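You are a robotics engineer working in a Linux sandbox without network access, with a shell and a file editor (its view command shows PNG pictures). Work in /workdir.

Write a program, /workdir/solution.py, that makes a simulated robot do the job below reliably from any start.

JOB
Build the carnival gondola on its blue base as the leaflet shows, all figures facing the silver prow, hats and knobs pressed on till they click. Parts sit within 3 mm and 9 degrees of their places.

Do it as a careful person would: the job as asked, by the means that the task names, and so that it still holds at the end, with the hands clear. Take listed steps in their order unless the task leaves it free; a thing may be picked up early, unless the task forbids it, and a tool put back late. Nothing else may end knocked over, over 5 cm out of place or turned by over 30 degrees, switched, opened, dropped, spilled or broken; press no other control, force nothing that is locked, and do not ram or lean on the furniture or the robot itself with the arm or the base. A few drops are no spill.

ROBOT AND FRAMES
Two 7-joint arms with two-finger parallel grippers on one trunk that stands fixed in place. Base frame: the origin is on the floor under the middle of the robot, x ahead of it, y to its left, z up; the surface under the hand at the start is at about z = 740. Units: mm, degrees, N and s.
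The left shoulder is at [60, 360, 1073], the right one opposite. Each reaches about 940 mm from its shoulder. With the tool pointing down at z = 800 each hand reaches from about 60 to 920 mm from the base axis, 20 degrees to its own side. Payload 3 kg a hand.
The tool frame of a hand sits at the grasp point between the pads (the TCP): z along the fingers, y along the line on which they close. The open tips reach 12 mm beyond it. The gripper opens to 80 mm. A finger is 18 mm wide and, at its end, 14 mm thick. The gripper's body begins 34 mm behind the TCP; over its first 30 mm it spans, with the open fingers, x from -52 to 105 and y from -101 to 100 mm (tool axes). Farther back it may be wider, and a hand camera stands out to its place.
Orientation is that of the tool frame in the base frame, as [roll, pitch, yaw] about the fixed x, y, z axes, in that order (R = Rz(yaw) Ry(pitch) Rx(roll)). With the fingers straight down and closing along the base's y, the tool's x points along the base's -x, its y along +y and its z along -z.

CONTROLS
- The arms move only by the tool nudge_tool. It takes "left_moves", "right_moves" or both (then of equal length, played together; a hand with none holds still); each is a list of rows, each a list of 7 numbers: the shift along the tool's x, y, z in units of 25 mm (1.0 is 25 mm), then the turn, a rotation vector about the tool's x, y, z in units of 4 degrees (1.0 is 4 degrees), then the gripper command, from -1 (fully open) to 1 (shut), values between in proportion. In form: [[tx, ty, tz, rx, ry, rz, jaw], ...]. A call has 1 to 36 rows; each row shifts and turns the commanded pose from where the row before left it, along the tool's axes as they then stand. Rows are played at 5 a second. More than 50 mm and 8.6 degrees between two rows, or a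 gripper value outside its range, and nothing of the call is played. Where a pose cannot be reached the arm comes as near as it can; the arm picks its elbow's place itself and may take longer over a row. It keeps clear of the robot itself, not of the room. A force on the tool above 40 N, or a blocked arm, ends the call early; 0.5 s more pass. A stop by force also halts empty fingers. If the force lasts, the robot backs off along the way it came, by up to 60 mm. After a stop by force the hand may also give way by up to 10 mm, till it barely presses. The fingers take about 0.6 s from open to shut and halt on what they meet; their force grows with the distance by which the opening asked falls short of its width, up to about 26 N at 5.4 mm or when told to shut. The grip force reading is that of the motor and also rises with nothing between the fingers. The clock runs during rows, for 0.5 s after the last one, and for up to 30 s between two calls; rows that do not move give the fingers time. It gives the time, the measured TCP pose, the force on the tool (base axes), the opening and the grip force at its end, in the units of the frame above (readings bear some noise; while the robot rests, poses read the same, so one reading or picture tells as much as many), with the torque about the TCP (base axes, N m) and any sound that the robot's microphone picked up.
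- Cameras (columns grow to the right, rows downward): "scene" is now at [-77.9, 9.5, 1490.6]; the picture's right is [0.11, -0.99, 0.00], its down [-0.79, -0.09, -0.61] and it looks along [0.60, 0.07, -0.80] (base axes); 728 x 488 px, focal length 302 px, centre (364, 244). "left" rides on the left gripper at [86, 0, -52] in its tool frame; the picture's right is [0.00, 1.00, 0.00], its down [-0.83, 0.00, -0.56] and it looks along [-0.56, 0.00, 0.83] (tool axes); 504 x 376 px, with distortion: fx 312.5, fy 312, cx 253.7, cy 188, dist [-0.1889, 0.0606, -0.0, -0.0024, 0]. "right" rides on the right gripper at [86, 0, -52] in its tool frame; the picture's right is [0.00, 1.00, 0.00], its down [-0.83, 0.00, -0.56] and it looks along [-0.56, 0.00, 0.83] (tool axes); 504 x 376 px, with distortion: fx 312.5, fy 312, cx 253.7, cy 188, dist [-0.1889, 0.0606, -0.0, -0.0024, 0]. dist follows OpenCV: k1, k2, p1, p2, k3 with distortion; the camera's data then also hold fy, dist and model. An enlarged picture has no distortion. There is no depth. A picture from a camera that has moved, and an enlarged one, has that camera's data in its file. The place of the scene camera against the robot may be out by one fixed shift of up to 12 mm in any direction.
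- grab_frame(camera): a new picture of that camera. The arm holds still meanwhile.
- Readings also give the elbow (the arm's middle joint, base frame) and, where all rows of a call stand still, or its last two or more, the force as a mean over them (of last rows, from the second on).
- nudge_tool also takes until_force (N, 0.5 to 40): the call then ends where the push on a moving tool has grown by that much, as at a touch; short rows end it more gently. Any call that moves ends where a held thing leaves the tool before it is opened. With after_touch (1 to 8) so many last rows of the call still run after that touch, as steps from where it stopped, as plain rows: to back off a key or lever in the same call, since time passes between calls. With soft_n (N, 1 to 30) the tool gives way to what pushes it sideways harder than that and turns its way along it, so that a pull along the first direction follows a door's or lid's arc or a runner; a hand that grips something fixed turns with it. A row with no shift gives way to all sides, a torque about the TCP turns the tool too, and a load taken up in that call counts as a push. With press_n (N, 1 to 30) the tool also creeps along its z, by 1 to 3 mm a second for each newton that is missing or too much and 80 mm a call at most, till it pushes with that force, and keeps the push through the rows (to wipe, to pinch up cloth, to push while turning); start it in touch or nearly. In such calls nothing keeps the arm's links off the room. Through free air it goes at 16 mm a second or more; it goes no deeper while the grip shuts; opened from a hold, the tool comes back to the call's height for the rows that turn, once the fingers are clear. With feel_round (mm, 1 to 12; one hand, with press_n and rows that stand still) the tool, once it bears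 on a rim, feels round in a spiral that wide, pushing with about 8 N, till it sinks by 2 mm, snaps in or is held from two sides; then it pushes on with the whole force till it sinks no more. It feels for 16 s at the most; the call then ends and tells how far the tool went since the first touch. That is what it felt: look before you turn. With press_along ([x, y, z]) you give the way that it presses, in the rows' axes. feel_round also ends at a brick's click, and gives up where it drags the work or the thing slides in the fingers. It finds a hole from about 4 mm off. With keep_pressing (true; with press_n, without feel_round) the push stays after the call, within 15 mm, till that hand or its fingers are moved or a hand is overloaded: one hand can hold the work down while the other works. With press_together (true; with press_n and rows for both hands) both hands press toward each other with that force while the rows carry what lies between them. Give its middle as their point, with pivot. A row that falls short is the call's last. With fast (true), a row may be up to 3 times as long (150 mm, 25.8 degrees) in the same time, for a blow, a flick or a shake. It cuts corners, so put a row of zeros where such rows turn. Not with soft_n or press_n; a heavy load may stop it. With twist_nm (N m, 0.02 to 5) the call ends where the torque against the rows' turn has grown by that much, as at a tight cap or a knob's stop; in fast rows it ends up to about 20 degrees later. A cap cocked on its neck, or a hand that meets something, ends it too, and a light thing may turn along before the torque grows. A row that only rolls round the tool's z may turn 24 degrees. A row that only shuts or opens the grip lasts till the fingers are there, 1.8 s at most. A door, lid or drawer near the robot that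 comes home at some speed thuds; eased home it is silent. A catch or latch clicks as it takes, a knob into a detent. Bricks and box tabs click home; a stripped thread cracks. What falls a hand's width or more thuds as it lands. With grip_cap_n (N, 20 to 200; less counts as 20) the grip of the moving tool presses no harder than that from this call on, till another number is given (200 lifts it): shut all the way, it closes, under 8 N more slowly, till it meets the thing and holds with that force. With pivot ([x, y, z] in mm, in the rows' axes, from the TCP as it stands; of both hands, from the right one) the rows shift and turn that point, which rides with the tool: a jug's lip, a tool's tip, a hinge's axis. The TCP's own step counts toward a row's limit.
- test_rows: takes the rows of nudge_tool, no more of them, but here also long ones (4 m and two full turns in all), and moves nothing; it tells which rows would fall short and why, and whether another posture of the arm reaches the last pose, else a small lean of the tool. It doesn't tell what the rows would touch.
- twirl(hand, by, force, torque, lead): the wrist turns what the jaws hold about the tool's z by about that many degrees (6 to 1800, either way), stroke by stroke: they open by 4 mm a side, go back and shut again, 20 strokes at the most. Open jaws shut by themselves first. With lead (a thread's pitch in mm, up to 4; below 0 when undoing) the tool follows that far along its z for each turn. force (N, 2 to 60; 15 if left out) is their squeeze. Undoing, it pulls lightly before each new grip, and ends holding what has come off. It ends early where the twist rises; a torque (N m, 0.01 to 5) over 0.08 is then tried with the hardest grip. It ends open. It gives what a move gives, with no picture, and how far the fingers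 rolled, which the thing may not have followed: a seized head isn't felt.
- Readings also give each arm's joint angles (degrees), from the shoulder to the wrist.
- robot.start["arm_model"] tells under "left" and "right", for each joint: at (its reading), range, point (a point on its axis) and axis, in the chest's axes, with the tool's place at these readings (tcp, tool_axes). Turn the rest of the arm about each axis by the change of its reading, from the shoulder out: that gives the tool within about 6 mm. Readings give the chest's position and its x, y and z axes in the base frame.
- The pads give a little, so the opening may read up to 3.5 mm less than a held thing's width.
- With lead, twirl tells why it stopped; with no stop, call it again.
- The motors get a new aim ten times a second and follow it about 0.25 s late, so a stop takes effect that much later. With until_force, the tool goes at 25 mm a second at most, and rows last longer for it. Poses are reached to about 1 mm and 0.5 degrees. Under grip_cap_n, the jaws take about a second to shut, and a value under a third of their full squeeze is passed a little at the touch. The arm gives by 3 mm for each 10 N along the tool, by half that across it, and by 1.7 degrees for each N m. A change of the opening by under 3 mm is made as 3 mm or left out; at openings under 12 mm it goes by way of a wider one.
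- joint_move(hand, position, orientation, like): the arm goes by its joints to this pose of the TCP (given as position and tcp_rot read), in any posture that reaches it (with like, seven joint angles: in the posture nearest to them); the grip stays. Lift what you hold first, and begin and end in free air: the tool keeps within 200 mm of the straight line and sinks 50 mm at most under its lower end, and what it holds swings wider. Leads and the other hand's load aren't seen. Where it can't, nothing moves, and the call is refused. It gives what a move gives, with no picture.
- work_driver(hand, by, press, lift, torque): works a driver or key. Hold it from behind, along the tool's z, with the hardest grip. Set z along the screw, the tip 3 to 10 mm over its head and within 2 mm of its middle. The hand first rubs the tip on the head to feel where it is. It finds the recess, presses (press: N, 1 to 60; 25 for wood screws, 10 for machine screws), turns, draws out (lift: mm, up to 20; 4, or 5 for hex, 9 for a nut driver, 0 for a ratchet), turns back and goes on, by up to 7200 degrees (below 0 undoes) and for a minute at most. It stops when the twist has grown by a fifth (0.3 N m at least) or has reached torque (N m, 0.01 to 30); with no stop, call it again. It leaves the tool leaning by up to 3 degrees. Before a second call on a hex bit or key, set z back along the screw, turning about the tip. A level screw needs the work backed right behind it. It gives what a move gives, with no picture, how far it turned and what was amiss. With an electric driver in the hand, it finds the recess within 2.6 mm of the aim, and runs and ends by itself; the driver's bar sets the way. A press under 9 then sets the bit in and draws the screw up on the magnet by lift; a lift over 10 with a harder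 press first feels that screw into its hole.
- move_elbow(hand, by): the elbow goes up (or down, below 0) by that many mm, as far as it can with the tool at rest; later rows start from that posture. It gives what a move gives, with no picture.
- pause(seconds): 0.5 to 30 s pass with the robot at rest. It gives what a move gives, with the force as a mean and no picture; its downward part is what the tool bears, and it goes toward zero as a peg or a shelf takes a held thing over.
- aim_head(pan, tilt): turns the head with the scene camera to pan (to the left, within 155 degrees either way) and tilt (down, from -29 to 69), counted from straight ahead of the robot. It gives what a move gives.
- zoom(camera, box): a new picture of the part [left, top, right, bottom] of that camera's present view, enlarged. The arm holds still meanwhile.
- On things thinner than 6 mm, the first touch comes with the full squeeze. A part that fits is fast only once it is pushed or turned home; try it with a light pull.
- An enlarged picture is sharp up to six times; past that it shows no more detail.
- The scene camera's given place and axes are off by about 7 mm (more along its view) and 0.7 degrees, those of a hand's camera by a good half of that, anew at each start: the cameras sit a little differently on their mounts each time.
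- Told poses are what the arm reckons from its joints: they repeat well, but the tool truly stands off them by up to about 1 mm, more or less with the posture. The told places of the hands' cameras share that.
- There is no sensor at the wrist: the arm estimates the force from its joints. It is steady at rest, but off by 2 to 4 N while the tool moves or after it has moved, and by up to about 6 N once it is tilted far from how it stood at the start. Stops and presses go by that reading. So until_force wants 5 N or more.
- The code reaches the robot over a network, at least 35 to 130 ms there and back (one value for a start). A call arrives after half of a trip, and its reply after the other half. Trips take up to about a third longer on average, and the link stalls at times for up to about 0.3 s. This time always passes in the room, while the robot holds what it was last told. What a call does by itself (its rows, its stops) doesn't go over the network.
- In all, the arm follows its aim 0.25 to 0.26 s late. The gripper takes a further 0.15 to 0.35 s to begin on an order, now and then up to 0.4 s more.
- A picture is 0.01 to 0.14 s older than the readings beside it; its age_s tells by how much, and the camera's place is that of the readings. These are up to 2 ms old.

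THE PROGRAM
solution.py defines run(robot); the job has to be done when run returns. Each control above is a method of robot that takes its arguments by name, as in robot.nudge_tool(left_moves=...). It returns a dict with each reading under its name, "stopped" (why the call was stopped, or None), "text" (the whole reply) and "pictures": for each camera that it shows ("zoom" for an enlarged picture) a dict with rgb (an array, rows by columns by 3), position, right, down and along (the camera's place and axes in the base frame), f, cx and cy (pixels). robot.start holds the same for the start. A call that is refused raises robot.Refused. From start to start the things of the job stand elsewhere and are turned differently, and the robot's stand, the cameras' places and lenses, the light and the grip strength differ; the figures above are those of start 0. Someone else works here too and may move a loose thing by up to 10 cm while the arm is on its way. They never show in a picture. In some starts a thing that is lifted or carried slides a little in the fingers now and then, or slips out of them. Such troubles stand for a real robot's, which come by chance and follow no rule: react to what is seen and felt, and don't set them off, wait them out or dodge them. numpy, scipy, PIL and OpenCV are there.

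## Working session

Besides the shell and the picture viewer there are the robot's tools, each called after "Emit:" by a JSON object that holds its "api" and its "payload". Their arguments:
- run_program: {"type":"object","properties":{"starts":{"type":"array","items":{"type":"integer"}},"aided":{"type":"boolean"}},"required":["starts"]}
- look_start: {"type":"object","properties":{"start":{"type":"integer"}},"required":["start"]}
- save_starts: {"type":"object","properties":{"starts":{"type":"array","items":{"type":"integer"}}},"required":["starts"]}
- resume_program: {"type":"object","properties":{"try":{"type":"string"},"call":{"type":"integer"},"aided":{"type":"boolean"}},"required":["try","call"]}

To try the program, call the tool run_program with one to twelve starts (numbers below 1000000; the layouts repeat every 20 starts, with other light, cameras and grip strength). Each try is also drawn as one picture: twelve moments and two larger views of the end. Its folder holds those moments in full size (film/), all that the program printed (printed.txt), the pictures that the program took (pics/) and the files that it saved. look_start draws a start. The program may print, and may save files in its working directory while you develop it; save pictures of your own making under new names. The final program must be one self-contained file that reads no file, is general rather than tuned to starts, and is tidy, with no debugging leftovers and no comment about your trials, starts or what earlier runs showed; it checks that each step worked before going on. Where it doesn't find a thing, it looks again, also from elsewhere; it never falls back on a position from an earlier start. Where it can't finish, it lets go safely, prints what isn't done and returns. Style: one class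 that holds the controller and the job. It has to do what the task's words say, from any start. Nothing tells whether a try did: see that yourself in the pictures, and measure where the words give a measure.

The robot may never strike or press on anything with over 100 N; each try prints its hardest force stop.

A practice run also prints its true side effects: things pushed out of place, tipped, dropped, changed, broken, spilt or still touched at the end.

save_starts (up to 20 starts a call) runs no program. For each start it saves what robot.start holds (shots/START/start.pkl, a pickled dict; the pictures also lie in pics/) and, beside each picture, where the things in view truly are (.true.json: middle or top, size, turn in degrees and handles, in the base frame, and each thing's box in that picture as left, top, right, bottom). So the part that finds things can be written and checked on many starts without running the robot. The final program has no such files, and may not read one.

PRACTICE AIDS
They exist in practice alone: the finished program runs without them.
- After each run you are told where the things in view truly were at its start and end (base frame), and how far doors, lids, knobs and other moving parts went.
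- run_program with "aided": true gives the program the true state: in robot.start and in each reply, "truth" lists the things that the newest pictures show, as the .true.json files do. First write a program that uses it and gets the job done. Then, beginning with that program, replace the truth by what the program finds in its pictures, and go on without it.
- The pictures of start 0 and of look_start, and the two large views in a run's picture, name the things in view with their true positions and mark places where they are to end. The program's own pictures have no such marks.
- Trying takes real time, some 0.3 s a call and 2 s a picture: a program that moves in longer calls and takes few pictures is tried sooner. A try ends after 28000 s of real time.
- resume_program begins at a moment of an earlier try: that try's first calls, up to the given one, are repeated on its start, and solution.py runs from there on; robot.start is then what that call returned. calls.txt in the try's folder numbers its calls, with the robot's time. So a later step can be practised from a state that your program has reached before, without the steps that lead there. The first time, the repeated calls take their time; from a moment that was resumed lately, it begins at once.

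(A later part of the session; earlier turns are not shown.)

```bash
cd /workdir && sed -n 277,520p src/6_job.py
```

```text
    def find_base(self):
        """Finds the base with the head, if need be with the arms out of the way and the head turned."""
        for pan in (0, 30, -30, None):
            view = self.picture(self.head, [[x, y, self.table] for x in (250, 1000) for y in (-450, 450)])
            pose = blue_slab(view)
            if pose is not None:
                break
            if pan is None:
                raise RuntimeError("the base is not to be seen")
            for hand in self.hands:
                self.park(hand)
            self.note(self.robot.aim_head(pan=pan, tilt=52))
            self.head.camera = told_camera(self.robot.grab_frame(camera="scene")["pictures"]["scene"])
        both = Record(name="base", mesh=BASE_ON_BOARD)
        sight = unit(pose[:3, 3] - view.camera[:3, 3])
        poses = [shift(*depth * sight) @ pose @ turn(z=way + more)
                 for depth in range(-40, 41, 10) for way in (0, 180) for more in range(-3, 4)]
        guesses = [body_at(both, pose) for _, pose in seek([view], both, poses, grid(3, 24, 24, 0), 0.3)[:3]]
        for guess in guesses:
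            fit([view], [(guess, leeway(10, [1, 1, 3]))], reaches=np.geomspace(8, 2, 8))
        view.base = max(guesses, key=lambda guess: edge_match(view, guess)).pose
        self.set_base(view.base)
        return view

    def set_base(self, pose):
        level = shift(*pose[:3, 3]) @ turn(z=np.degrees(np.arctan2(pose[1, 0], pose[0, 0])))
        self.base.pose = self.board.pose = self.surroundings.pose = level

    def view_base(self, hand):
        """Calibrates the camera of a hand over the base and returns its view of it."""
        self.park(hand.other)
        for x, y in ((-20, 90), (-110, 60), (-70, 180)):
            place = self.base.pose[:3, 3] + [x, hand.side * y, 260]
            self.travel(hand, shift(*place) @ turn(z=-90 * hand.side) @ DOWN @ turn(y=30))
            hand.mount = MOUNT
            match = self.calibrate(hand)
            print("calib", match)  #D
            if match > 0.4:
                return self.picture(hand, around(self.base, 20))
        raise RuntimeError(f"the {hand.name} camera does not show the fingers as it should")

    def measure_base(self, views):
        guess = Record(name="base", mesh=BASE_ON_BOARD, pose=self.base.pose)
        for view in views:
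            view.scene = view.grippers[view.eye.name] + self.parts
        poses = [shift(z=z) @ guess.pose @ turn(z=way) for z in range(-24, 25, 8) for way in (-1.5, 0, 1.5)]
        _, guess.pose = seek(views, guess, poses, grid(2, 30, 30, 4), 0.5)[0]
        stands = [([view], STAND) for view in views]
        fit(views, [(guess, leeway(5, [0.02, 0.02, 1]))], stands, reaches=np.geomspace(6, 1, 10))
        print("   base", pv(guess.pose), np.array([edge_match(view, guess) for view in views]))  #D
        if min(edge_match(view, guess) for view in views) < 0.35:
            raise RuntimeError("the base is not clearly to be seen")
        return guess.pose

    def get_ready(self):
        """Measures the base with both hands, and by it where the head's camera stands."""
        overview = self.find_base()
        self.set_base(self.measure_base([self.view_base(hand) for hand in self.hands]))
        self.table = self.base.pose[2, 3] - 26.8
        overview.camera = self.base.pose @ inv(overview.base) @ overview.camera
        fit([overview], [], [([overview], leeway(12, 1))], lambda view: [self.base, self.board], np.geomspace(8, 2, 6))
        self.head.camera, self.base.done = overview.camera, True

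    # finding the parts

    def find_leaflet(self):
        corners = [(x, y, z) for x in (-350, 350) for y, z in ((120, -27), (420, 260))]
        view = self.picture(self.head, apply(self.base.pose, corners))
        poses = [self.base.pose @ shift(0, 200, -27) @ turn(z=way) for way in range(60, 121, 2)]
        offsets = grid(3, 200, 100, 0) @ self.base.pose[:3, :3].T
        _, self.leaflet.pose = seek([view], self.leaflet, poses, offsets, 0.25)[0]
        fit([view], [(self.leaflet, leeway([8, 8, 0.1], [0.02, 0.02, 2]))], reaches=np.geomspace(10, 2, 6))

    def ground(self, part):
        return relief([thing for thing in self.things(part) if thing.name in ("board", "base", "hull")], 0, self.table)

    def free_areas(self, view):
        """The pixels of a view that show nothing known: first on the table, then in the hull."""
        x, y, _ = apply(inv(self.base.pose), on_level(view, 4 * np.indices(view.size // 4).T, self.table + 15)).T
        table = cv2.resize(np.uint8((x > -580) & (x < 440) & (y > -290) & (y < 330)).T, view.rgb.shape[1::-1])
        hulls = [thing for thing in self.things() if thing.name == "hull"]
        others = self.things(self.base, self.board, *hulls) + self.gripper(*self.hands)
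        known = silhouette(view, *others) | (paint_map(view.rgb, "water") > 0.5)
        for body in [self.board, *hulls]:
            known[tuple(outline(view, body, 20000)[1].round().astype(int).T[::-1])] = 1
        known, hull = (cv2.dilate(mask, np.ones((5, 5))) for mask in (known, silhouette(view, *hulls)))
        return table > (known | hull), hull > known

    def candidates(self, view, part):
        """Likenesses and poses of what could be the part in a view, the likeliest places first."""
        eye, view = view.eye, shrunk(view, on_level(view, view.size / 2, self.table), 600, 1.4)
        places = [self.base.pose @ shift(*HOLDERS[part.name], -12)] if part.name in HOLDERS else []
        if part.parent.done and part.views:
            places.append(part.parent.pose @ part.seat)
        for pose in places:
            yield from fitted([view], part, seek([view], part, [pose], grid(1, 5, 5, 0), density_for(part)), 1)
        for free in self.free_areas(view):
            for place in sightings(view, part, free, self.ground(part)):
                reach = 8 + 1.4 * part.mesh.radius
                close = view if eye is self.head else self.picture(eye, place + circle(reach, 0))
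                yield resting_at(close, part, place, self.ground(part), eye is not self.head)

    def spot(self, view, parts):
        """Looks all over a view for those of the parts whose places are not known, the large ones first."""
        for part in sorted(parts, key=lambda part: -part.mesh.radius):
            if part.pose is None:
                found = [(FAINTLY - 0.06 * (view.eye is self.head), None)]
                for score, pose in self.candidates(view, part):
                    if all(np.linalg.norm(apply(pose, part.mesh.middle) - miss) > 15 for _, miss, _, _ in part.misses):
                        found.append((score, pose))
                    if found[-1][0] > (CLEARLY + FAIRLY) / 2:
                        break
                print("   spot", part.name, np.array([score for score, _ in found[1:]]))  #D
                part.pose = best(found)[1]

    def blocked(self, eye, points, *left_out):
        """The share of the points that things on the table or a loaded hand hide from the eye."""
        loaded = [hand for hand in self.hands if hand.load]
        if any(behind_arm(hand.arm, self.joints(hand), eye, points.mean(0)) for hand in loaded):
            return 1.0
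        return hidden(eye, points, self.things(*left_out) + self.gripper(*loaded)).mean()

    def mistaken(self, part, pose):
        """Whether what was taken for a part in this pose is a piece of another, which is at least as large."""
        others = [other for other in self.parts if other.name not in ("hull", "seat", part.name, part.parent.name)
                  and (other.measured or other.done) and other.mesh.radius >= part.mesh.radius]
        return any(encloses(other, apply(pose, part.mesh.middle)) for other in others)

    def inspect(self, parts):
        """Measures parts from two or three sides with the cameras on the hands."""
        def drawback(part, eye):
            middle = middle_of(part)
            points = apply(part.pose, part.mesh.skin[part.mesh.skin[:, 2] > part.depth][:32]) + circle(5, 3, sides=32)
            sameness = sum(max(0, 1 - angle(eye - middle, view.camera[:3, 3] - middle) / 50) for view in part.views)
            return 5 * self.blocked(eye, points, part) + 4 * sameness + 8 * max(0, 0.4 - broadside(part, eye))

        def unusual(sight):
            return ((angle(sight, UP) - 37) / 22) ** 4 + (np.linalg.norm(sight) - 280) / 50

        def in_sight(hand, part):
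            eye, pixels = self.camera(hand)[:3, 3], self.lens_pixels(hand, around(part, 12))
            return (np.linalg.norm(middle_of(part) - eye) < 380 and drawback(part, eye) < 1
                    and np.all((pixels > 0) & (pixels < np.array(hand.lens["rgb"].shape[1::-1]) * [1, 0.68])))

        for part in parts:
            part.views = []
        for part in sorted(parts, key=lambda part: -part.mesh.radius):
            for count in (2, 3):
                while len(part.views) < count:
                    hand = self.take_stand(self.hands, middle_of(part), (30, 45, 62, 78), (280, 380),
                                           lambda eye: drawback(part, eye) + unusual(eye - middle_of(part)))
                    for other in parts:
                        if other is part or (len(other.views) < 2 and in_sight(hand, other)):
                            other.views.append(self.picture(hand, around(other, 14), 1.8))
                score, pose = recognise(part.views, part, 20, self.ground(part))
                print("   inspect", part.name, count, round(score, 2), pv(pose), "mistaken" * self.mistaken(part, pose))  #D
                score *= not self.mistaken(part, pose)
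                if score > CLEARLY:
                    break
            if score > FAIRLY:
                part.pose, part.measured = pose, True
            else:
                part.misses.append((score, middle_of(part), pose, part.views))
                self.forget(part)
        for part in self.parts:
            if part.measured and not part.done and self.mistaken(part, part.pose):
                self.forget(part)

    def overviews(self):
        """Views of the table: twice that of the head, then from the hands, beginning where a part was last seen."""
        for hand in self.hands:
            self.park(hand)
        if self.leaflet.pose is None:
            self.find_leaflet()
        corners = [(x, y, z) for x in (-540, 440) for y, z in ((-280, -27), (230, 20))]
        yield from 2 * [self.picture(self.head, apply(self.base.pose, corners), 4.5)]
        spots = apply(self.base.pose, [(x, y, -16) for x in (-360, -140, 80, 300) for y in (-140, 60)])
        first = spots[0] if self.last_seen is None else np.r_[self.last_seen[:2], spots[0, 2]]
        for target in sorted([first, first, *spots], key=lambda spot: np.linalg.norm(spot - first)):
            sight = [*self.random.normal(0, 0.3, 2), 1]
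            hand = self.take_stand(self.hands, target, (65, 80), (340,), lambda eye: angle(eye - target, sight) / 10)
            yield self.picture(hand, target + oblong(280, 280, 0), 1.8)

    def locate(self, parts):
        """Measures the parts, searching the table for those that are not where they were thought to be.

        If the search shows a part nowhere clearly, it is taken to be where it was seen best."""
        for part in parts:
            part.misses = []
        overviews = self.overviews()
        while True:
            self.inspect([part for part in parts if part.pose is not None and not part.measured])
            lost = [part for part in parts if not part.measured]
            view = lost and next(overviews, None)
            if not view:
                break
            self.spot(view, lost)
        for part in lost:
            part.searches += 1
            if not part.misses or best(part.misses)[0] < FAINTLY:
                raise RuntimeError(f"the {part.name} is not to be seen")
            _, _, part.pose, part.views = best(part.misses)
            part.measured = True
        self.last_seen = None

    # choosing a grip

    def reliefs(self, *left_out):
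        things = self.things(*left_out) + [self.surroundings]
        return {margin: relief(things, margin, self.table) for margin in (1, 2, 4, 7, 12, 20)}

    def room(self, tool, grip, reliefs, inner=None):
        """The cost, the tool's pose and the opening with which a hand has room for a grip, or None.

        With inner, the reliefs without the part that is to be gripped, the tool may be set higher."""
        slack = grip.slack if inner else 0
        least = max(0, 1 + sunk((inner or reliefs)[1], [tool], finger_probes(grip.width + 3))[0])
        for cramp, spare, margin, palm_margin in OPENINGS if least <= slack else ():
            rise = max(least, 1 + sunk(reliefs[margin], [tool], finger_probes(grip.width + spare))[0],
                       palm_margin / 2 + 2 + sunk(reliefs[palm_margin], [tool], PALM_PROBES)[0])
            if rise <= slack and grip.width + spare <= 80:
                return Record(cost=cramp + rise / 10, tool=shift(z=rise) @ tool, opening=grip.width + spare)
        return None

    def effort(self, hand, tools, reliefs):
        """How awkward it is for an arm to come down to each pose of the tool and to lift from it.

        Infinite where it cannot, or has failed twice."""
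        above, coming = postures(hand.arm, shift(z=30) @ tools)
        joints, awkward = postures(hand.arm, tools, above)
        _, lifted = postures(hand.arm, shift(z=85) @ tools, above)
        tries = np.array([repeats(hand, tool) for tool in tools])
        barred = np.isinf(coming + lifted) | (tries > 1) | (arm_sunk(reliefs[20], hand.arm, joints) > -12)
        return np.where(barred, np.inf, awkward + tries + [slant(tool) for tool in tools])

    def plan(self, part, goals, holds):
        """The best way for one hand to take a part to one of the goals with one of the holds, or None."""
        carry = goals[0] @ inv(part.pose)
        holds = [(tool, grip) for tool, grip in holds if handy(tool, 25) and handy(carry @ tool, 12)]
        if not holds:
            return None
        outer, inner = self.reliefs(), self.reliefs(part)
        picks = [(effort + grip.cost + 3 * abs(tool[2, 1]), slant(carry @ tool), hand, tool, grip)
```

```bash
cd /workdir && sed -n 520,746p src/6_job.py
```

```text
        picks = [(effort + grip.cost + 3 * abs(tool[2, 1]), slant(carry @ tool), hand, tool, grip)
                 for hand in self.hands
                 for effort, (tool, grip) in zip(self.effort(hand, [tool for tool, _ in holds], outer), holds)]
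        chosen = Record(cost=30)
        for cost, least, hand, tool, grip in sorted(picks, key=lambda pick: pick[0] + pick[1]):
            start = cost + least < chosen.cost - 0.15 and self.room(tool, grip, outer, inner)
            if not start or cost + least + start.cost > chosen.cost - 0.15:
                continue
            hold = inv(start.tool) @ part.pose
            tools = goals @ inv(hold)
            costs = cost + start.cost + self.effort(hand, tools, inner)
            for k in np.argsort(costs):
                end = costs[k] < chosen.cost - 0.1 and self.room(tools[k], grip, inner)
                if end and costs[k] + end.cost < chosen.cost:
                    chosen = Record(cost=costs[k] + end.cost, hand=hand, hold=hold, grip=grip,
                                    opening=start.opening, release=end.opening, goal=goals[k])
        return chosen if chosen.cost < 30 else None

    def plan_direct(self, part):
        return self.plan(part, self.goals(part), fitting_holds(part))

    def free_places(self, part):
        """Places on the board with room round them, the roomiest first."""
        top = self.base.pose[2, 3] - 16
        heights = relief(self.things(part), 0, self.table)
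        room = cv2.distanceTransform(np.uint8(heights < top + 1), cv2.DIST_L2, 3)
        places = apply(self.base.pose, grid(20, 340, 100, 0) + [0, -90, -16])
        remoteness = np.linalg.norm(places - [560, 0, top], axis=1)
        worth = np.minimum(height_at(room, places) - part.mesh.radius, 110) - remoteness / 10
        chosen = []
        for place in places[np.argsort(-worth)]:
            if len(chosen) < 2 and all(np.linalg.norm(place - other) > 200 for other in chosen):
                chosen.append(place)
        return chosen

    def set_aside(self, part, pose):
        """Poses in which a part, tilted as in this pose, just touches the board at free places."""
        turned = frame(pose[:3, :3]) @ shift(*-part.mesh.middle)
        height = 0.7 - apply(turned, part.mesh.corners)[:, 2].min()
        return np.array([shift(*place + height * UP) @ turn(z=way) @ turned
                         for place in self.free_places(part) for way in range(0, 360, 30)])

    def plan_upright(self, part):
        """A way to stand a part on its foot at a free place."""
        return part.name not in HOLDERS and self.plan(part, self.set_aside(part, np.eye(4)), fitting_holds(part))

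    def plan_haul(self, part):
        """A way to lay a part at a free place, turned so that it can be gripped better."""
        options = []
        for pose in self.set_aside(part, part.pose):
            laid = Record(**{**vars(part), "pose": pose})
            onward = self.plan_direct(laid) or self.plan_upright(laid)
            if onward:
                options.append((onward.cost, pose[None]))
        holds = hauling_holds(part)
        plans = (self.plan(part, goals, holds) for _, goals in sorted(options, key=lambda option: option[0]))
        return next(filter(None, plans), None)

    def plan_clear(self, part):
        """A way to get a part away from what is round it."""
        return self.plan(part, self.set_aside(part, part.pose), hauling_holds(part, range(-60, 61, 10)))

    def approaches(self, hand, part, holds, outer, inner):
        """Plans for those of the holds on a part that a hand can take."""
        efforts = self.effort(hand, [tool for tool, _ in holds], outer) if holds else []
        for effort, (tool, grip) in zip(efforts, holds):
            room = effort < 4 and self.room(tool, grip, outer, inner)
            if room:
                yield Record(cost=effort + grip.cost + room.cost, hand=hand, hold=inv(room.tool) @ part.pose, grip=grip,
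                             opening=room.opening, release=room.opening, goal=part.pose)

    def meeting(self, lifting, seating, heights):
        """The easiest pose of a part before the base in which both hands can hold it, or None."""
        place = shift(self.base.pose[0, 3] - 90, 0, self.table + 200)
        poses = place @ ATTITUDES @ lifting.hold
        sides = [(poses @ inv(plan.hold))[:, 1:3, 2] * [plan.hand.side, 1] for plan in (lifting, seating)]
        poses = poses[np.all(np.hstack(sides) < 0.2, axis=1)]
        costs, joints = 0, []
        for plan in (lifting, seating):
            tools = poses @ inv(plan.hold)
            posture, awkward = postures(plan.hand.arm, tools)
            low = np.maximum(sunk(heights, tools, PALM_PROBES[::5]), arm_sunk(heights, plan.hand.arm, posture)) > -20
            costs += np.where(low, np.inf, awkward + postures(plan.hand.arm, tools @ shift(z=-APART), posture)[1])
            joints += [plan.hand.arm, posture]
        room = arm_gaps(*joints, with_hands=False)
        costs += np.where(room < 10, np.inf, 20 / room.clip(1))
        return poses[costs.argmin()] if costs.min() < 8 else None

    def plan_handover(self, part):
        """A way to lift a part as it lies and to pass it to the other hand, which can then seat it."""
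        outer, inner = self.reliefs(), self.reliefs(part)
        seated = [Record(**{**vars(part), "pose": goal}) for goal in self.goals(part)[::1 + part.symmetry // 5]]
        holds, pairs = hauling_holds(part), []
        for hand in self.hands:
            seatings = [plan for end in seated
                        for plan in self.approaches(hand.other, end, fitting_holds(end), inner, inner)]
            pairs += itertools.product(self.approaches(hand, part, holds, outer, inner), seatings)
        options, heights = [], self.obstacles(part)
        for lifting, seating in sorted(pairs, key=lambda pair: pair[0].cost + pair[1].cost):
            if len(options) < 25 and fingers_apart(lifting, seating):
                room = hands_gap(lifting, seating)
                if room > 3:
                    options.append((lifting.cost + seating.cost + 15 / min(room, 16), lifting, seating))
        for _, lifting, seating in sorted(options, key=lambda option: option[0]):
            lifting.goal, lifting.onward = self.meeting(lifting, seating, heights), seating
            if lifting.goal is not None:
                return lifting
        return None

    # handling

    def goals(self, part):
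        return np.array(spins(part, part.parent.pose @ part.seat))

    def withdraw(self, hand, way, *legs):
        """Takes the hand one way, to distances from where it is, each with the mm for a row."""
        if not self.glide(hand, *((shift(*distance * way) @ hand.aim, mm) for distance, mm in legs)):
            raise RuntimeError(self.reading["stopped"])

    def grasp(self, part, plan, way, distance):
        """Brings the fingers round a part from a distance that way, and shuts them."""
        hand = plan.hand
        feel = 2.5 * (plan.grip.slack < 2)
        tool = shift(*-feel * way) @ part.pose @ inv(plan.hold)
        legs = (distance - 8, 4), (4 + feel, 4), (0, 1.2)
        if not self.glide(hand, *((shift(*left * way) @ tool, mm) for left, mm in legs), until_force=9):
            if gap(hand.aim, tool)[0] > 3 + feel:
                self.withdraw(hand, way, (distance, 4))
                raise RuntimeError(f"the fingers met something beside the {part.name}")
            self.withdraw(hand, way, (0.6, 1))
        opening = hand.jaw
        self.set_jaw(hand, 0)
        print("   grip", self.width(hand), plan.grip.width, pv(inv(tool) @ self.tool(hand)))  #D
        pushed_aside = abs((inv(tool) @ self.tool(hand))[1, 3]) > 3
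        if pushed_aside or not 0.55 * plan.grip.width < self.width(hand) < plan.grip.width + 2.5:
            self.set_jaw(hand, opening)
            self.withdraw(hand, way, (distance, 4))
            raise RuntimeError(f"the fingers missed the {part.name}")
        hand.load, hand.hold, part.clicked = part, inv(self.tool(hand)) @ part.pose, False

    def pick(self, part, plan):
        hand, tool = plan.hand, part.pose @ inv(plan.hold)
        height = max(apply(part.pose, part.mesh.corners)[:, 2].max() + 22 - tool[2, 3], 30)
        part.measured = False
        hand.tried.append(tool)
        self.set_jaw(hand, plan.opening)
        self.travel(hand, shift(z=height) @ tool)
        view, guess = self.picture(hand, around(part, 5)), body_at(part, part.pose)
        fit([view, *part.views], [(guess, leeway([2, 2, 0.4], 2))], [([old], STAND) for old in part.views],
            reaches=np.geomspace(2.5, 0.25, 8))
        print("   pregrasp", round(likeness([view], part, guess.pose), 2), middle_of(guess) - middle_of(part))  #D
        SHOW([view], [guess], "pre")  #D
        if likeness([view], part, guess.pose) < FAINTLY:
            raise RuntimeError(f"the {part.name} is not where it was")
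        part.pose = nearest_spin(part, guess.pose, part.pose)
        self.grasp(part, plan, UP, height)
        self.withdraw(hand, UP, (18, 3), (height + 10, 10))

    def hand_over(self, part, lifting):
        """Passes a held part to the other hand and seats it with that."""
        giver, taker, seating = lifting.hand, lifting.hand.other, lifting.onward
        tool = lifting.goal @ inv(seating.hold)
        self.park(taker)
        self.set_jaw(taker, seating.grip.width + SPARE)
        self.travel(giver, lifting.goal @ inv(giver.hold))
        self.travel(taker, tool @ shift(z=-APART))
        try:
            self.glide(taker, (tool @ shift(z=-70), 12), (tool @ shift(z=-40), 5))
            if self.size_up([giver, taker], part, 9) < FAINTLY:
                raise RuntimeError(f"the {part.name} does not sit in the fingers as it should")
            giver.hold = inv(self.tool(giver)) @ inv(taker.drift) @ part.pose
            part.pose = self.tool(giver) @ giver.hold
            self.grasp(part, seating, -(part.pose @ inv(seating.hold))[:3, 2], 40)
            self.release(giver, lifting.grip.width + SPARE, -giver.aim[:3, 2])
            self.withdraw(giver, -giver.aim[:3, 2], (APART - 30, 15))
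        finally:
            self.withdraw(taker, -taker.aim[:3, 2], (60 if taker.load else APART - 40, 12))
        self.park(giver)
        self.insert(part, seating)

    def watch(self, hand, part, goal):
        """Takes the other hand to where it sees a held part and its seat from another side. Returns the eyes."""
        mouth = apply(goal, part.depth * UP)
        foot = part.mesh.skin[part.mesh.skin[:, 2] < 30][:30]
        points = np.vstack([apply(shift(z=part.depth + 8) @ goal, foot), apply(part.pose, foot), mouth + circle(6, 2)])

        def drawback(eye):
            aside = (1 - (unit((eye - mouth)[:2]) @ hand.aim[:2, 1]) ** 2) ** 2
            return (5 * self.blocked(eye, points) + 3 * aside + 8 * max(0, 0.4 - broadside(part, eye))
                    + np.linalg.norm(eye - mouth) / 250)

        rises, distances = (16, 23, 31, 40), (240, 310, 380, 450)
        try:
            return [hand, self.take_stand([hand.other], mouth + 10 * UP, rises, distances, drawback)]
        except (RuntimeError, self.robot.Refused):
            print("   no observer", repr(__import__("sys").exc_info()[1]))  #D
            if not hand.load:
                raise
            return [hand]

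    def size_up(self, eyes, part, slack, *parents):
        """Measures a part at the first hand's fingers, and its parent in the same pictures. Returns its likeness."""
        hand, tool, before = eyes[0], self.tool(eyes[0]), part.pose
        fingers = self.gripper(hand)[:2]
        joint = np.vstack([apply(part.pose, circle(14, part.depth)),
                           *(apply(parent.pose @ part.seat, circle(14, part.depth - 12)) for parent in parents)])
        whole = np.r_[joint, around(part, 6 + part.mesh.radius / 8), apply(tool, oblong(24, self.width(hand) + 30, 0))]
        regions = [whole, joint] if parents and 27 < part.mesh.radius < 100 else [whole]
        shots = [[self.picture(eye, region, 1.0 if eye is hand else 1.5) for region in regions] for eye in eyes]
        views, stands = sum(shots, []), [(group, leeway(1.5, 0.15)) for group in shots[1:]]
        if stands:
            fit(shots[1], [], stands, lambda view: [*fingers, *parents], np.geomspace(3, 0.8, 4))
        wide, density = [group[0] for group in shots], 1.5 * density_for(part)
        poses = [shift(z=-slide * slack) @ tool @ turn(y=swing * slack) @ inv(tool) @ before
                 for slide in (0, 0.8, 1.6) for swing in np.linspace(-3, 3, 19)]
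        ranked = seek(wide, part, poses, grid(1 / density, slack, 2, slack) @ tool[:3, :3].T, density)
        _, pose = best(fitted(wide, part, ranked, 8, (2, 8)) + fitted(wide, part, [(0, before)], 1))
        part.pose = nearest_spin(part, pose, before)
        sway = leeway(2, 3 if part.clicks else [0.25, 0.25, 0.6])
        loose = [(part, leeway(2, 3))] + [(parent, sway) for parent in parents]
        fit(views, loose, stands, lambda view: fingers, np.geomspace(2.5, 0.2, 9))
        eyes[-1].drift = views[-1].camera @ inv(self.camera(eyes[-1]))
        if hand.load:
            hand.hold = inv(tool) @ part.pose
        print("   size_up %.2f" % likeness(wide, part, part.pose), np.array([[edge_match(v, b) for v in views] for b in (part, *parents)]).ravel(), "moved", pv(inv(before) @ part.pose), "drift", apply(eyes[-1].drift, tool[:3, 3]) - tool[:3, 3],  #D
              *(x for parent in parents for x in ("rel", pv(inv(nearest_spin(part, parent.pose @ part.seat, part.pose)) @ part.pose), "par", pv(inv(part.parent.pose @ part.seat) @ parent.pose @ part.seat))))  #D
        SHOW(views, [part, *parents] + fingers, "%.2f" % likeness(wide, part, part.pose))  #D
```

```bash
cd /workdir && cat src/2_models.py
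```

```text
# ------------------------------------------------------------------------------------------- parts

ROUND = 24  # the symmetry that stands for a round part
HOLDERS = {"curl": (240, -10), "comb": (240, 50), "oar": (232, -70), "lantern": (310, 50), "red pole": (345, 0),
           "blue pole": (345, -65)}  # where the board has its holders, in the frame of the base


def ball(radius, z, low, high, paint):
    return lathe([(radius * np.cos(a), z + radius * np.sin(a)) for a in np.radians(np.linspace(low, high, 8))], paint)


def square_peg(low, x):
    return post([(6, 6, low), (6, 6, low + 8.5), (4, 4, low + 10)], "wood", x)


def round_peg(radius, low, high, x=0.0, y=0.0):
    return lathe([(radius, low), (radius, high - 1.5), (radius - 1, high)], "wood", x, y)


def tabbed(length, outline, paint):
    """A plate with a chamfered tab at its foot."""
    return (plate([(-length / 2, 1.5), (length / 2, 1.5)] + outline, 4, paint)
            + post([(length - 2, 2, 0), (length, 4, 1.49)], paint))


def base_shell():
    holes = [circle(5.75, 0, -35, 47), circle(5.75, 0, 40, 47), oblong(16.4, 4.5, 0, -140, -46)]
    return (block(350, 130, -16, 0, "water") + sum(map(opening, holes), [])
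            + round_peg(3, 0, 8, -72, -8) + round_peg(4.5, 0, 8, 72, -8))


def board_shell():
    """The board with the strips that hold the base and with the holders, in the frame of the base."""
    shell = block(820, 320, -27, -16, "wood", 0, -75)
    for side in (-1, 1):
        shell += block(120, 10, -16, -10, "wood", 0, 71 * side) + block(10, 80, -16, -10, "wood", 181 * side)
    return shell + sum((block(38, 22, -16, 1, "wood", x, y) for x, y in HOLDERS.values()), [])


def hull_shell():
    stations = [0, 30, 60, 88, 110, 128, 141, 150]
    beams = [24.9, 24.6, 22.9, 19.4, 15.1, 10.4, 6.2, 2.9]
    decks = [24, 24.2, 25.6, 28.7, 32.5, 36.6, 40.2, 43]
    keels = [0, 0, 0, 0, 4.7, 13.8, 22.9, 30.5]

    def section(x, floor=None):
        beam, deck, keel = (np.interp(abs(x), stations, values) for values in (beams, decks, keels))
        well = 17 if abs(x) < 55 else 0.6 * beam
        side = [(0.72 * beam, keel), (beam + 0.55, deck - 1), (beam, deck), (well, deck), (well, floor or deck)]
        return [(x, y, z) for y, z in side] + [(x, -y, z) for y, z in side[::-1]]

    def mouth(length, width, x):
        return opening([(u, v, np.interp(abs(u), stations, decks)) for u, v, _ in oblong(length, width, 0, x)])

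    def paint(point):
        return "trim" if abs(point[1]) > np.interp(abs(point[0]), stations, beams) + 0.1 else "black"

    ends = [52] + stations[2:]
    sections = ([section(-x) for x in ends[::-1]] + [section(x, 8) for x in (-52, -30, 0, 30, 52)]
                + [section(x) for x in ends])
    return (loft(sections, paint) + mouth(14.5, 4.5, -119) + mouth(14.5, 4.5, 119) + mouth(6.6, 6.6, 85)
            + block(24, 24, 24, 31, "red", -80) + square_peg(31, -80) + block(4, 34, 8, 14, "black", -19)
            + cap(oblong(69, 34, 8.02, 17.5), "red") + square_peg(8, 28))


def comb_shell():
    teeth = [(x, z + 5 * k) for k in range(6) for x, z in ((9, 22), (19, 22.6), (19, 25), (9, 25))]
    return tabbed(14, [(7, 14), *teeth, (10, 53), (24, 55), (25, 64), (19, 72), (8, 76), (-2, 74), (-6, 68), (0, 63),
                       (1, 56), (0, 47), (-8, 46), (-8, 43.5), (0, 42), (-1, 26), (-7, 14)], "silver")


def curl_shell():
    def spoke(degrees):
        return np.array([np.cos(np.radians(degrees)), np.sin(np.radians(degrees))])

    def spiral(degrees, out):
        share = (180 - degrees) / 270
        return [1.5, 43.9] + (11.05 - 2.55 * share - 1.25 * share ** 2 + out) * spoke(degrees)

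    turns = np.linspace(160, -80, 13)
    return tabbed(14, [(7, 14), (1.25, 22.8), (-6.9, 43.8), *(spiral(a, -2.87) for a in turns),
                       *(spiral(-80, 0) + 2.87 * spoke(a) for a in (145, 190, 235)),
                       *(spiral(a, 2.87) for a in turns[::-1]), (-12.5, 43), (-5.55, 24.8), (-7, 14)], "gold")


def oar_shell():
    return tabbed(16, [(8, 13), (9, 13), (21, 35.2), (60.3, 81.1), (60.6, 83.8), (58.6, 86), (55.7, 85), (17.7, 40.6),
                       (16.6, 40.6), (-9, 13), (-8, 13)], "oak")


def seat_shell():
    return (post([(28, 31.3, 0), (30, 33.3, 1.3), (30, 33.3, 12)], "red") + square_peg(12, 3)
            + block(5.7, 32.9, 12, 40.2, "red", -12.2) + block(5.8, 33.4, 40.2, 42.7, "gold", -12.2))


def lantern_shell():
    lamp = [(6.8, 27), (6.8, 28.3), (6.5, 28.3), (6.5, 40.2), (7.45, 40.2), (7.45, 41.8), (1.3, 47.6)]
    return post([(4, 4, 0), (6, 6, 1.5), (6, 6, 27)], "gold") + lathe(lamp, "gold")


def figure_shell(dress, mask, crown):
    def band(low, high, start, end, paint):
        rings = [[apply(shift(z=37) @ turn(z=a) @ turn(y=-rise), [radius, 0, 0])
                  for radius, way in ((8.9, 1), (8.4, -1)) for a in np.linspace(start, end, 11)[::way]]
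                 for rise in np.linspace(low, high, 1 + round((high - low) / 16))]
        return loft(rings, paint)

    shell = lathe([(9.3, 0), (10, 1), (9.93, 13), (8.8, 24), (7.3, 27.9), (4.5, 30)], dress)
    for y in (-3.25, 3.25):
        shell += placed(shift(0, y, 38.4) @ turn(y=90), loft([circle(1, z, sides=8) for z in (7.4, 8.5)], "black"))
    return (shell + ball(8.55, 37, -60, 61, "skin") + band(-38, 50.3, 80, 280, "hair")
            + (band(-9.5, 26.6, -70, 70, mask) if mask else []) + crown)


def straw_hat_shell():
    return lathe([(13, 0), (13, 1.5), (7.5, 1.5), (7.5, 4.85), (7.5, 9.3), (6.9, 10)],
                 lambda point: "red" if 2 < point[2] < 4.85 else "straw") + socket(circle(3.3, 0))


def black_hat_shell():
    brim = [apply(turn(z=corner) @ shift(13.4) @ turn(z=a), [2.4, 0, 0])
            for corner in (0, 120, 240) for a in (-60, -20, 20, 60)]
    return (loft([brim, brim + 5 * UP], "black") + lathe([(6.45, 5), (6.45, 8.9), (4.95, 10.9)], "black")
            + socket(circle(3.3, 0)))


def pole_shell(stripes):
    def paint(point):
        return "bare" if point[2] < 15 else stripes if point[2] < 104 else "white"

    return lathe([(4.5, 0), (5.5, 1.5), (5.5, 14), (5.5, 104.5)], paint) + round_peg(2.2, 104.5, 110)


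def knob_shell():
    return (lathe([(5.95, 0), (6.95, 1), (6.95, 9), (5.5, 12.4), (2.5, 15), (0.6, 17.9)], "gold")
            + socket(circle(3.3, 0)))


def finger_shell():
    """One finger, with its pad on the plane y = 0."""
    def sections(rows):
        return [oblong(2 * half, outer - inner, z, 0, (inner + outer) / 2) for half, inner, outer, z in rows]

    return (loft(sections([(8.8, -0.05, 9.39, -5.02), (8.61, -0.05, 9.48, 10.28)]), "black")
            + loft(sections([(10.48, 17.39, 25.11, -22), (8.8, 7.76, 15.43, -5.02), (8.8, 9.4, 14.34, -5.01),
                             (8.61, 9.49, 14.26, 10.28)]), "white")
            + loft(sections([(8.5, 0, 14, 10.3), (6.5, 0, 14, 12)]), "plain")
            + loft(sections([(10.5, 17.4, 26, -34), (10.5, 17.4, 26, -22.1)]), "plain"))


def palm_shell():
    """The gripper's body with its camera and the wrist's last link."""
    return (block(40, 202, -100, -34, "plain") + block(62, 64, -107, -88, "plain")
            + block(26, 32, -80, -45, "plain", -39) + block(60, 14, -95, -64, "plain", 55)
            + placed(shift(92.5, 0, -64.5) @ turn(y=-34), block(25, 25, -12.5, 12.5, "plain"))
            + lathe([(46, -200), (46, -107)], "plain") + block(50, 190, -145, -105, "plain"))


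def surroundings_shell():
    """Room that the arms leave to the wall and to other people's work beyond the holders."""
    return (block(2000, 60, -27, 700, "plain", 0, 490) + block(600, 260, -27, 75, "plain", 625, 338)
            + block(220, 230, -27, 20, "plain", 550, 95) + block(300, 500, -27, 70, "plain", 810, -40))


def leaflet_shell():
    """The stand, and on it the sheet with its drawing from above."""
    sheet = cap(oblong(298, 420, 1, 149), "white") + cap(oblong(52, 137, 2, 48, -126.5), "water")
    return plate([(0, 0), (193, 0), (143, 265), (141, 265)], 420, "plain") + placed(turn(y=-62), sheet)


def grip(point, width, ways, lean, slack=6.0, cost=0.0):
    """Where the middle of the pads goes on a part and how thick it is there. The fingers close level, in one
    of these ways (degrees about z; None for any); the tool may lean so far about that line and sit so much higher."""
    return Record(point=point, width=width, ways=ways, lean=lean, slack=slack, cost=cost)


def kit():
    """The parts in the leaflet's order, each with its seat on its parent, the depth to which it goes in
    and the number of turns about z that look the same."""
    def part(name, shell, parent, seat, depth, symmetry, grips, clicks=False, usual=0.7):
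        return Record(name=name, mesh=mesh(shell), pose=None, parent=parent, seat=shift(*seat), depth=depth,
                      symmetry=symmetry, grips=grips, clicks=clicks, usual=usual, views=[], misses=[], searches=0,
                      moves=[], measured=False, seated=False, clicked=False, done=False)

    def jersey(point):
        return "red stripes" if point[2] > 13 else "white"

    across, along = (0, 180), (90, 270)
    beam = [grip((x, 0, 19), 50, across, 15, 3, abs(x) / 10) for x in (0, -15, 15, -30, 30)]
    shaft = [grip((x, 0, z), 4, across, 60, 4, x / 40) for x, z in ((7, 24), (27, 49), (38, 61), (49, 73))]
    backrest = [grip((-12.2, 0, 33), 5.7, along, 90, 4), grip((-12.2, 0, 31), 33, across, 90, 4, 0.3),
                grip((-7, 0, 31), 33, across, 90, 7, 1.0)]
    backrest += [grip((-12.2, y, 34), 5.7, along, 90, 4, 1.0) for y in (-8, 8)]
    head = [grip((0, 0, 37), 17, None, 90, 4)]
    stem = [grip((0, 0, 85), 11, None, 90, 9)]
    drum = [grip((0, 0, 5.5), 14, None, 90, 7.5)]
    brim = [grip(apply(turn(z=way), (3.3, 0, 9)), 25, (way + 90, way + 270), 0, 3) for way in (0, 120, 240)]
    spike, bun = round_peg(2.2, 44.5, 49.8), ball(3.96, 46.05, -25, 85, "hair")
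    return [
        part("hull", hull_shell(), "base", (0, -8, 0), 8, 1, beam, usual=0.52),
        part("curl", curl_shell(), "hull", (-119, 0, 22), 14, 1, [grip((0.5, 0, 46), 4, across, 45)]),
        part("comb", comb_shell(), "hull", (119, 0, 22), 14, 1, [grip((10, 0, 65.5), 4, across, 45, 4)]),
        part("seat", seat_shell(), "hull", (-36.9, 0, 8), 17, 1, backrest),
        part("lantern", lantern_shell(), "hull", (85, 0, 17), 12, 4, [grip((0, 0, 35), 14, None, 90, 7)]),
        part("gondolier", figure_shell(jersey, None, spike), "hull", (-80, 0, 31), 10, 1, head),
        part("lady", figure_shell("pink", "gold", bun), "seat", (3, 0, 12), 10, 1, head),
        part("gentleman", figure_shell("purple", "white", spike), "hull", (28, 0, 8), 10, 1, head),
        part("straw hat", straw_hat_shell(), "gondolier", (0, 0, 44), 6, ROUND,
             [grip((0, 0, 11), 15, None, 0, 3.5)], True),
        part("black hat", black_hat_shell(), "gentleman", (0, 0, 44), 6, 3, brim, True),
        part("oar", oar_shell(), "base", (-140, -46, -12), 12, 1, shaft),
        part("red pole", pole_shell("red stripes"), "base", (-35, 47, -12.5), 12.5, ROUND, stem, usual=0.57),
        part("blue pole", pole_shell("blue stripes"), "base", (40, 47, -12.5), 12.5, ROUND, stem, usual=0.57),
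        part("first knob", knob_shell(), "red pole", (0, 0, 104.5), 5.5, ROUND, drum, True),
        part("second knob", knob_shell(), "blue pole", (0, 0, 104.5), 5.5, ROUND, drum, True),
    ]


FINGER, PALM = mesh(finger_shell(), 3), mesh(palm_shell(), 10)
BASE_ON_BOARD = mesh(base_shell() + board_shell(), 20)
```

```bash
cd /workdir && ls runs | tail -30; ls runs/035_start267; cat runs/035_start267/printed.txt | uniq -c; sed -n 425,470p runs/035_start267/calls.txt | cut -c1-260; cat dev/zs.py
```

```text
033_start236
033_start237
033_start238
033_start239
033_start240
033_start241
033_start244
033_start245
033_start247
033_start248
034_start249
034_start250
034_start251
034_start252
034_start253
034_start254
034_start255
034_start256
034_start257
034_start258
035_start259
035_start260
035_start261
035_start262
035_start263
035_start264
035_start265
035_start266
035_start267
035_start268
calls.txt
film
film.png
pics
printed.txt
solution.py
      1 Trouble: the black hat slipped out of the fingers
     11 Trouble: there is no way to grip the black hat
      1 Trouble: the fingers met something beside the first knob
      1 Trouble: the second knob slipped out of the fingers
     12 Trouble: there is no way to grip the black hat
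      1 Not in place: black hat
425 668.6 s zoom
426 673.7 s nudge_tool
427 675.0 s nudge_tool
428 677.0 s nudge_tool
429 678.2 s pause
430 678.3 s zoom
431 678.4 s zoom
432 681.3 s nudge_tool
433 682.1 s joint_move
434 682.9 s nudge_tool
435 684.5 s nudge_tool
436 687.0 s nudge_tool
437 688.6 s nudge_tool
438 690.8 s nudge_tool
439 692.3 s nudge_tool
440 695.1 s joint_move
441 696.5 s nudge_tool
442 697.6 s pause
443 697.7 s zoom
444 700.6 s nudge_tool
445 702.2 s nudge_tool
446 704.6 s nudge_tool
447 706.9 s joint_move
448 708.7 s joint_move
449 710.6 s joint_move
450 712.5 s nudge_tool
451 713.6 s joint_move
452 714.9 s joint_move
453 716.1 s joint_move
454 717.6 s joint_move
455 720.4 s joint_move
456 722.1 s nudge_tool
457 723.3 s pause
458 723.4 s zoom
459 726.2 s joint_move
460 727.4 s pause
461 727.5 s zoom
462 729.9 s joint_move
463 732.0 s joint_move
464 734.0 s joint_move
465 735.2 s pause
466 735.3 s zoom
467 735.4 s zoom
468 735.5 s zoom
469 735.6 s zoom
470 735.7 s zoom
"""python dev/zs.py RUN a b [cols] [scale]: sheet of the zoom pictures of calls a..b"""
import sys,glob,json,os,cv2,numpy as np
d='/workdir/runs/%s/pics'%sys.argv[1]; a,b=int(sys.argv[2]),int(sys.argv[3]); cols=int(sys.argv[4]) if len(sys.argv)>4 else 5; sc=float(sys.argv[5]) if len(sys.argv)>5 else .7
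n=lambda p:int(os.path.basename(p).split('_')[0]); ims=[]
for p in sorted(glob.glob(d+'/*_zoom.png'),key=n):
    if a<=n(p)<=b:
        j=json.load(open(p[:-4]+'.json')); im=cv2.imread(p)
        if im.shape[1]!=504: continue
        if j['down'][2]>0: im=im[::-1,::-1]
        im=cv2.resize(np.clip(im*1.25,0,255).astype(np.uint8),None,fx=sc,fy=sc,interpolation=cv2.INTER_AREA); cv2.putText(im,'%d %s'%(n(p),np.round(j['position']).astype(int)),(3,14),0,.45,(0,255,255),1); ims.append(im)
while len(ims)%cols: ims.append(0*ims[0])
cv2.imwrite('/tmp/m.png',np.vstack([np.hstack(ims[i:i+cols]) for i in range(0,len(ims),cols)]))
```

```bash
cd /workdir && cat runs/035_start260/printed.txt | uniq -c; sed -n 670,760p runs/035_start260/calls.txt | cut -c1-220
```

```text
      1 Trouble: the fingers met something beside the second knob
      1 Trouble: the fingers missed the second knob
      1 Trouble: the second knob slipped out of the fingers
      3 Trouble: the second knob is not to be seen
      1 Not in place: second knob
670 1096.8 s nudge_tool
671 1098.0 s pause
672 1098.1 s zoom
673 1101.5 s nudge_tool
674 1103.8 s nudge_tool
675 1106.9 s joint_move
676 1109.0 s joint_move
677 1110.2 s pause
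678 1110.3 s zoom
679 1113.1 s joint_move
680 1114.3 s pause
681 1114.5 s zoom
682 1116.2 s nudge_tool
683 1117.6 s joint_move
684 1119.2 s nudge_tool
685 1120.4 s pause
686 1120.6 s zoom
687 1124.0 s joint_move
688 1125.2 s pause
689 1125.3 s zoom
690 1132.0 s nudge_tool
691 1133.8 s joint_move
692 1135.2 s nudge_tool
693 1136.4 s pause
694 1136.5 s zoom
695 1139.5 s nudge_tool
696 1141.1 s nudge_tool
697 1142.7 s nudge_tool
698 1145.0 s nudge_tool
699 1147.2 s joint_move
700 1148.5 s pause
701 1148.6 s zoom
702 1150.5 s joint_move
703 1151.7 s pause
704 1151.8 s zoom
705 1153.5 s nudge_tool
706 1155.5 s joint_move
707 1156.9 s nudge_tool
708 1158.1 s pause
709 1158.2 s zoom
710 1161.4 s joint_move
711 1162.7 s pause
712 1162.8 s zoom
713 1177.8 s joint_move
714 1179.0 s pause
715 1179.1 s zoom
716 1198.6 s joint_move
717 1200.6 s joint_move
718 1202.7 s joint_move
719 1205.2 s joint_move
720 1208.0 s joint_move
721 1209.2 s pause
722 1209.4 s zoom
723 1209.5 s zoom
724 1209.7 s zoom
725 1209.8 s zoom
726 1209.9 s zoom
727 1210.0 s zoom
728 1212.8 s joint_move
729 1214.7 s joint_move
730 1216.0 s pause
731 1216.1 s zoom
732 1218.8 s joint_move
733 1220.0 s pause
734 1220.2 s zoom
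735 1232.6 s nudge_tool
736 1236.4 s joint_move
737 1237.8 s nudge_tool
738 1239.0 s pause
739 1239.2 s zoom
740 1242.1 s nudge_tool
741 1243.5 s nudge_tool
742 1245.9 s nudge_tool
743 1247.6 s nudge_tool
744 1249.1 s joint_move
745 1251.2 s joint_move
746 1253.2 s joint_move
747 1255.1 s nudge_tool
748 1256.3 s pause
749 1256.4 s zoom
750 1259.1 s joint_move
751 1260.3 s pause
752 1260.5 s zoom
753 1262.9 s joint_move
754 1265.3 s joint_move
755 1266.5 s pause
756 1266.7 s zoom
757 1266.8 s zoom
758 1267.0 s zoom
759 1267.1 s zoom
760 1267.2 s zoom
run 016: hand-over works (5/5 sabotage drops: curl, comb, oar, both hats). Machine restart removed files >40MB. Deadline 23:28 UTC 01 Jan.
run 017 (10 unaided, 55 min): 7 ok; fails 46 (pole caught by gripper at knob), 52, 55 (comb comes out after release; arms meet with far park)
run 026: 8/10; 116: lantern holder really at x=311 not 300 -> finger pushed board 7mm; park/travel recursion; 119: no clear way (IK from default seed). Plan: fix holder, follow_base, repeats>=2 inf
[ctx8] holder fixed, follow/park, check_base, feel_in (experiment run 027: BIASED in dev/cases.py; 'belief' sabotage)
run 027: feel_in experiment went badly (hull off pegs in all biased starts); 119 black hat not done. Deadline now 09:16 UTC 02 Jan
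feel_round REJECTED (tips hull off pegs). TODO: parent check in insert, riders, re-seat hull, black hat between base and leaflet (027_start119) no grip
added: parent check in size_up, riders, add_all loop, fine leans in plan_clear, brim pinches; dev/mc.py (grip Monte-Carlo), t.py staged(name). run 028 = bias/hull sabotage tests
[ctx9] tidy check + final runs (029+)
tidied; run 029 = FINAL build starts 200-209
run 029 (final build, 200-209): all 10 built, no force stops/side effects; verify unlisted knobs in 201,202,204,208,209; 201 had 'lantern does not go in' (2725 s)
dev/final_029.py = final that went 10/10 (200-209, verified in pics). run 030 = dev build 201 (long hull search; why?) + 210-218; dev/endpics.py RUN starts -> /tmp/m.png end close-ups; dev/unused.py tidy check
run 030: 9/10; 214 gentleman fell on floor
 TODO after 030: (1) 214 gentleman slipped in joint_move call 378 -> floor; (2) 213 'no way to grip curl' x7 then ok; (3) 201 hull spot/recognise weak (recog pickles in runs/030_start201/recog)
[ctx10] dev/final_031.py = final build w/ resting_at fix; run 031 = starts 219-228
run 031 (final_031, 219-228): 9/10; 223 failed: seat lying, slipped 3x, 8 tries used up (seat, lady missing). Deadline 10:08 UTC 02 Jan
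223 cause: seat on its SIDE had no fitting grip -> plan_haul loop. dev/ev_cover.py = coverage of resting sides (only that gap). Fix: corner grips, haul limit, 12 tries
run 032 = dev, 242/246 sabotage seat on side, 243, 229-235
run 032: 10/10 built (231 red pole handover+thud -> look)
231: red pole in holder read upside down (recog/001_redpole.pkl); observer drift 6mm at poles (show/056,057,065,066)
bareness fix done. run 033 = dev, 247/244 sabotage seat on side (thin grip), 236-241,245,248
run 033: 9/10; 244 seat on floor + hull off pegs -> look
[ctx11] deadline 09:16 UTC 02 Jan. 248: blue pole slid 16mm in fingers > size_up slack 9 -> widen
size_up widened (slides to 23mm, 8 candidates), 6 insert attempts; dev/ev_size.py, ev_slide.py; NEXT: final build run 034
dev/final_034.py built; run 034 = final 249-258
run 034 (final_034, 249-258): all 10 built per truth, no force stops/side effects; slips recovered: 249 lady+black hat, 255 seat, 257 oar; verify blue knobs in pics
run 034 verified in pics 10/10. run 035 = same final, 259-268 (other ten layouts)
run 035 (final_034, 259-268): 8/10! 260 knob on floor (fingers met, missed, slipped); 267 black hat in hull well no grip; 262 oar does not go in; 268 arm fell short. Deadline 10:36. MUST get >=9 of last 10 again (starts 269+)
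```

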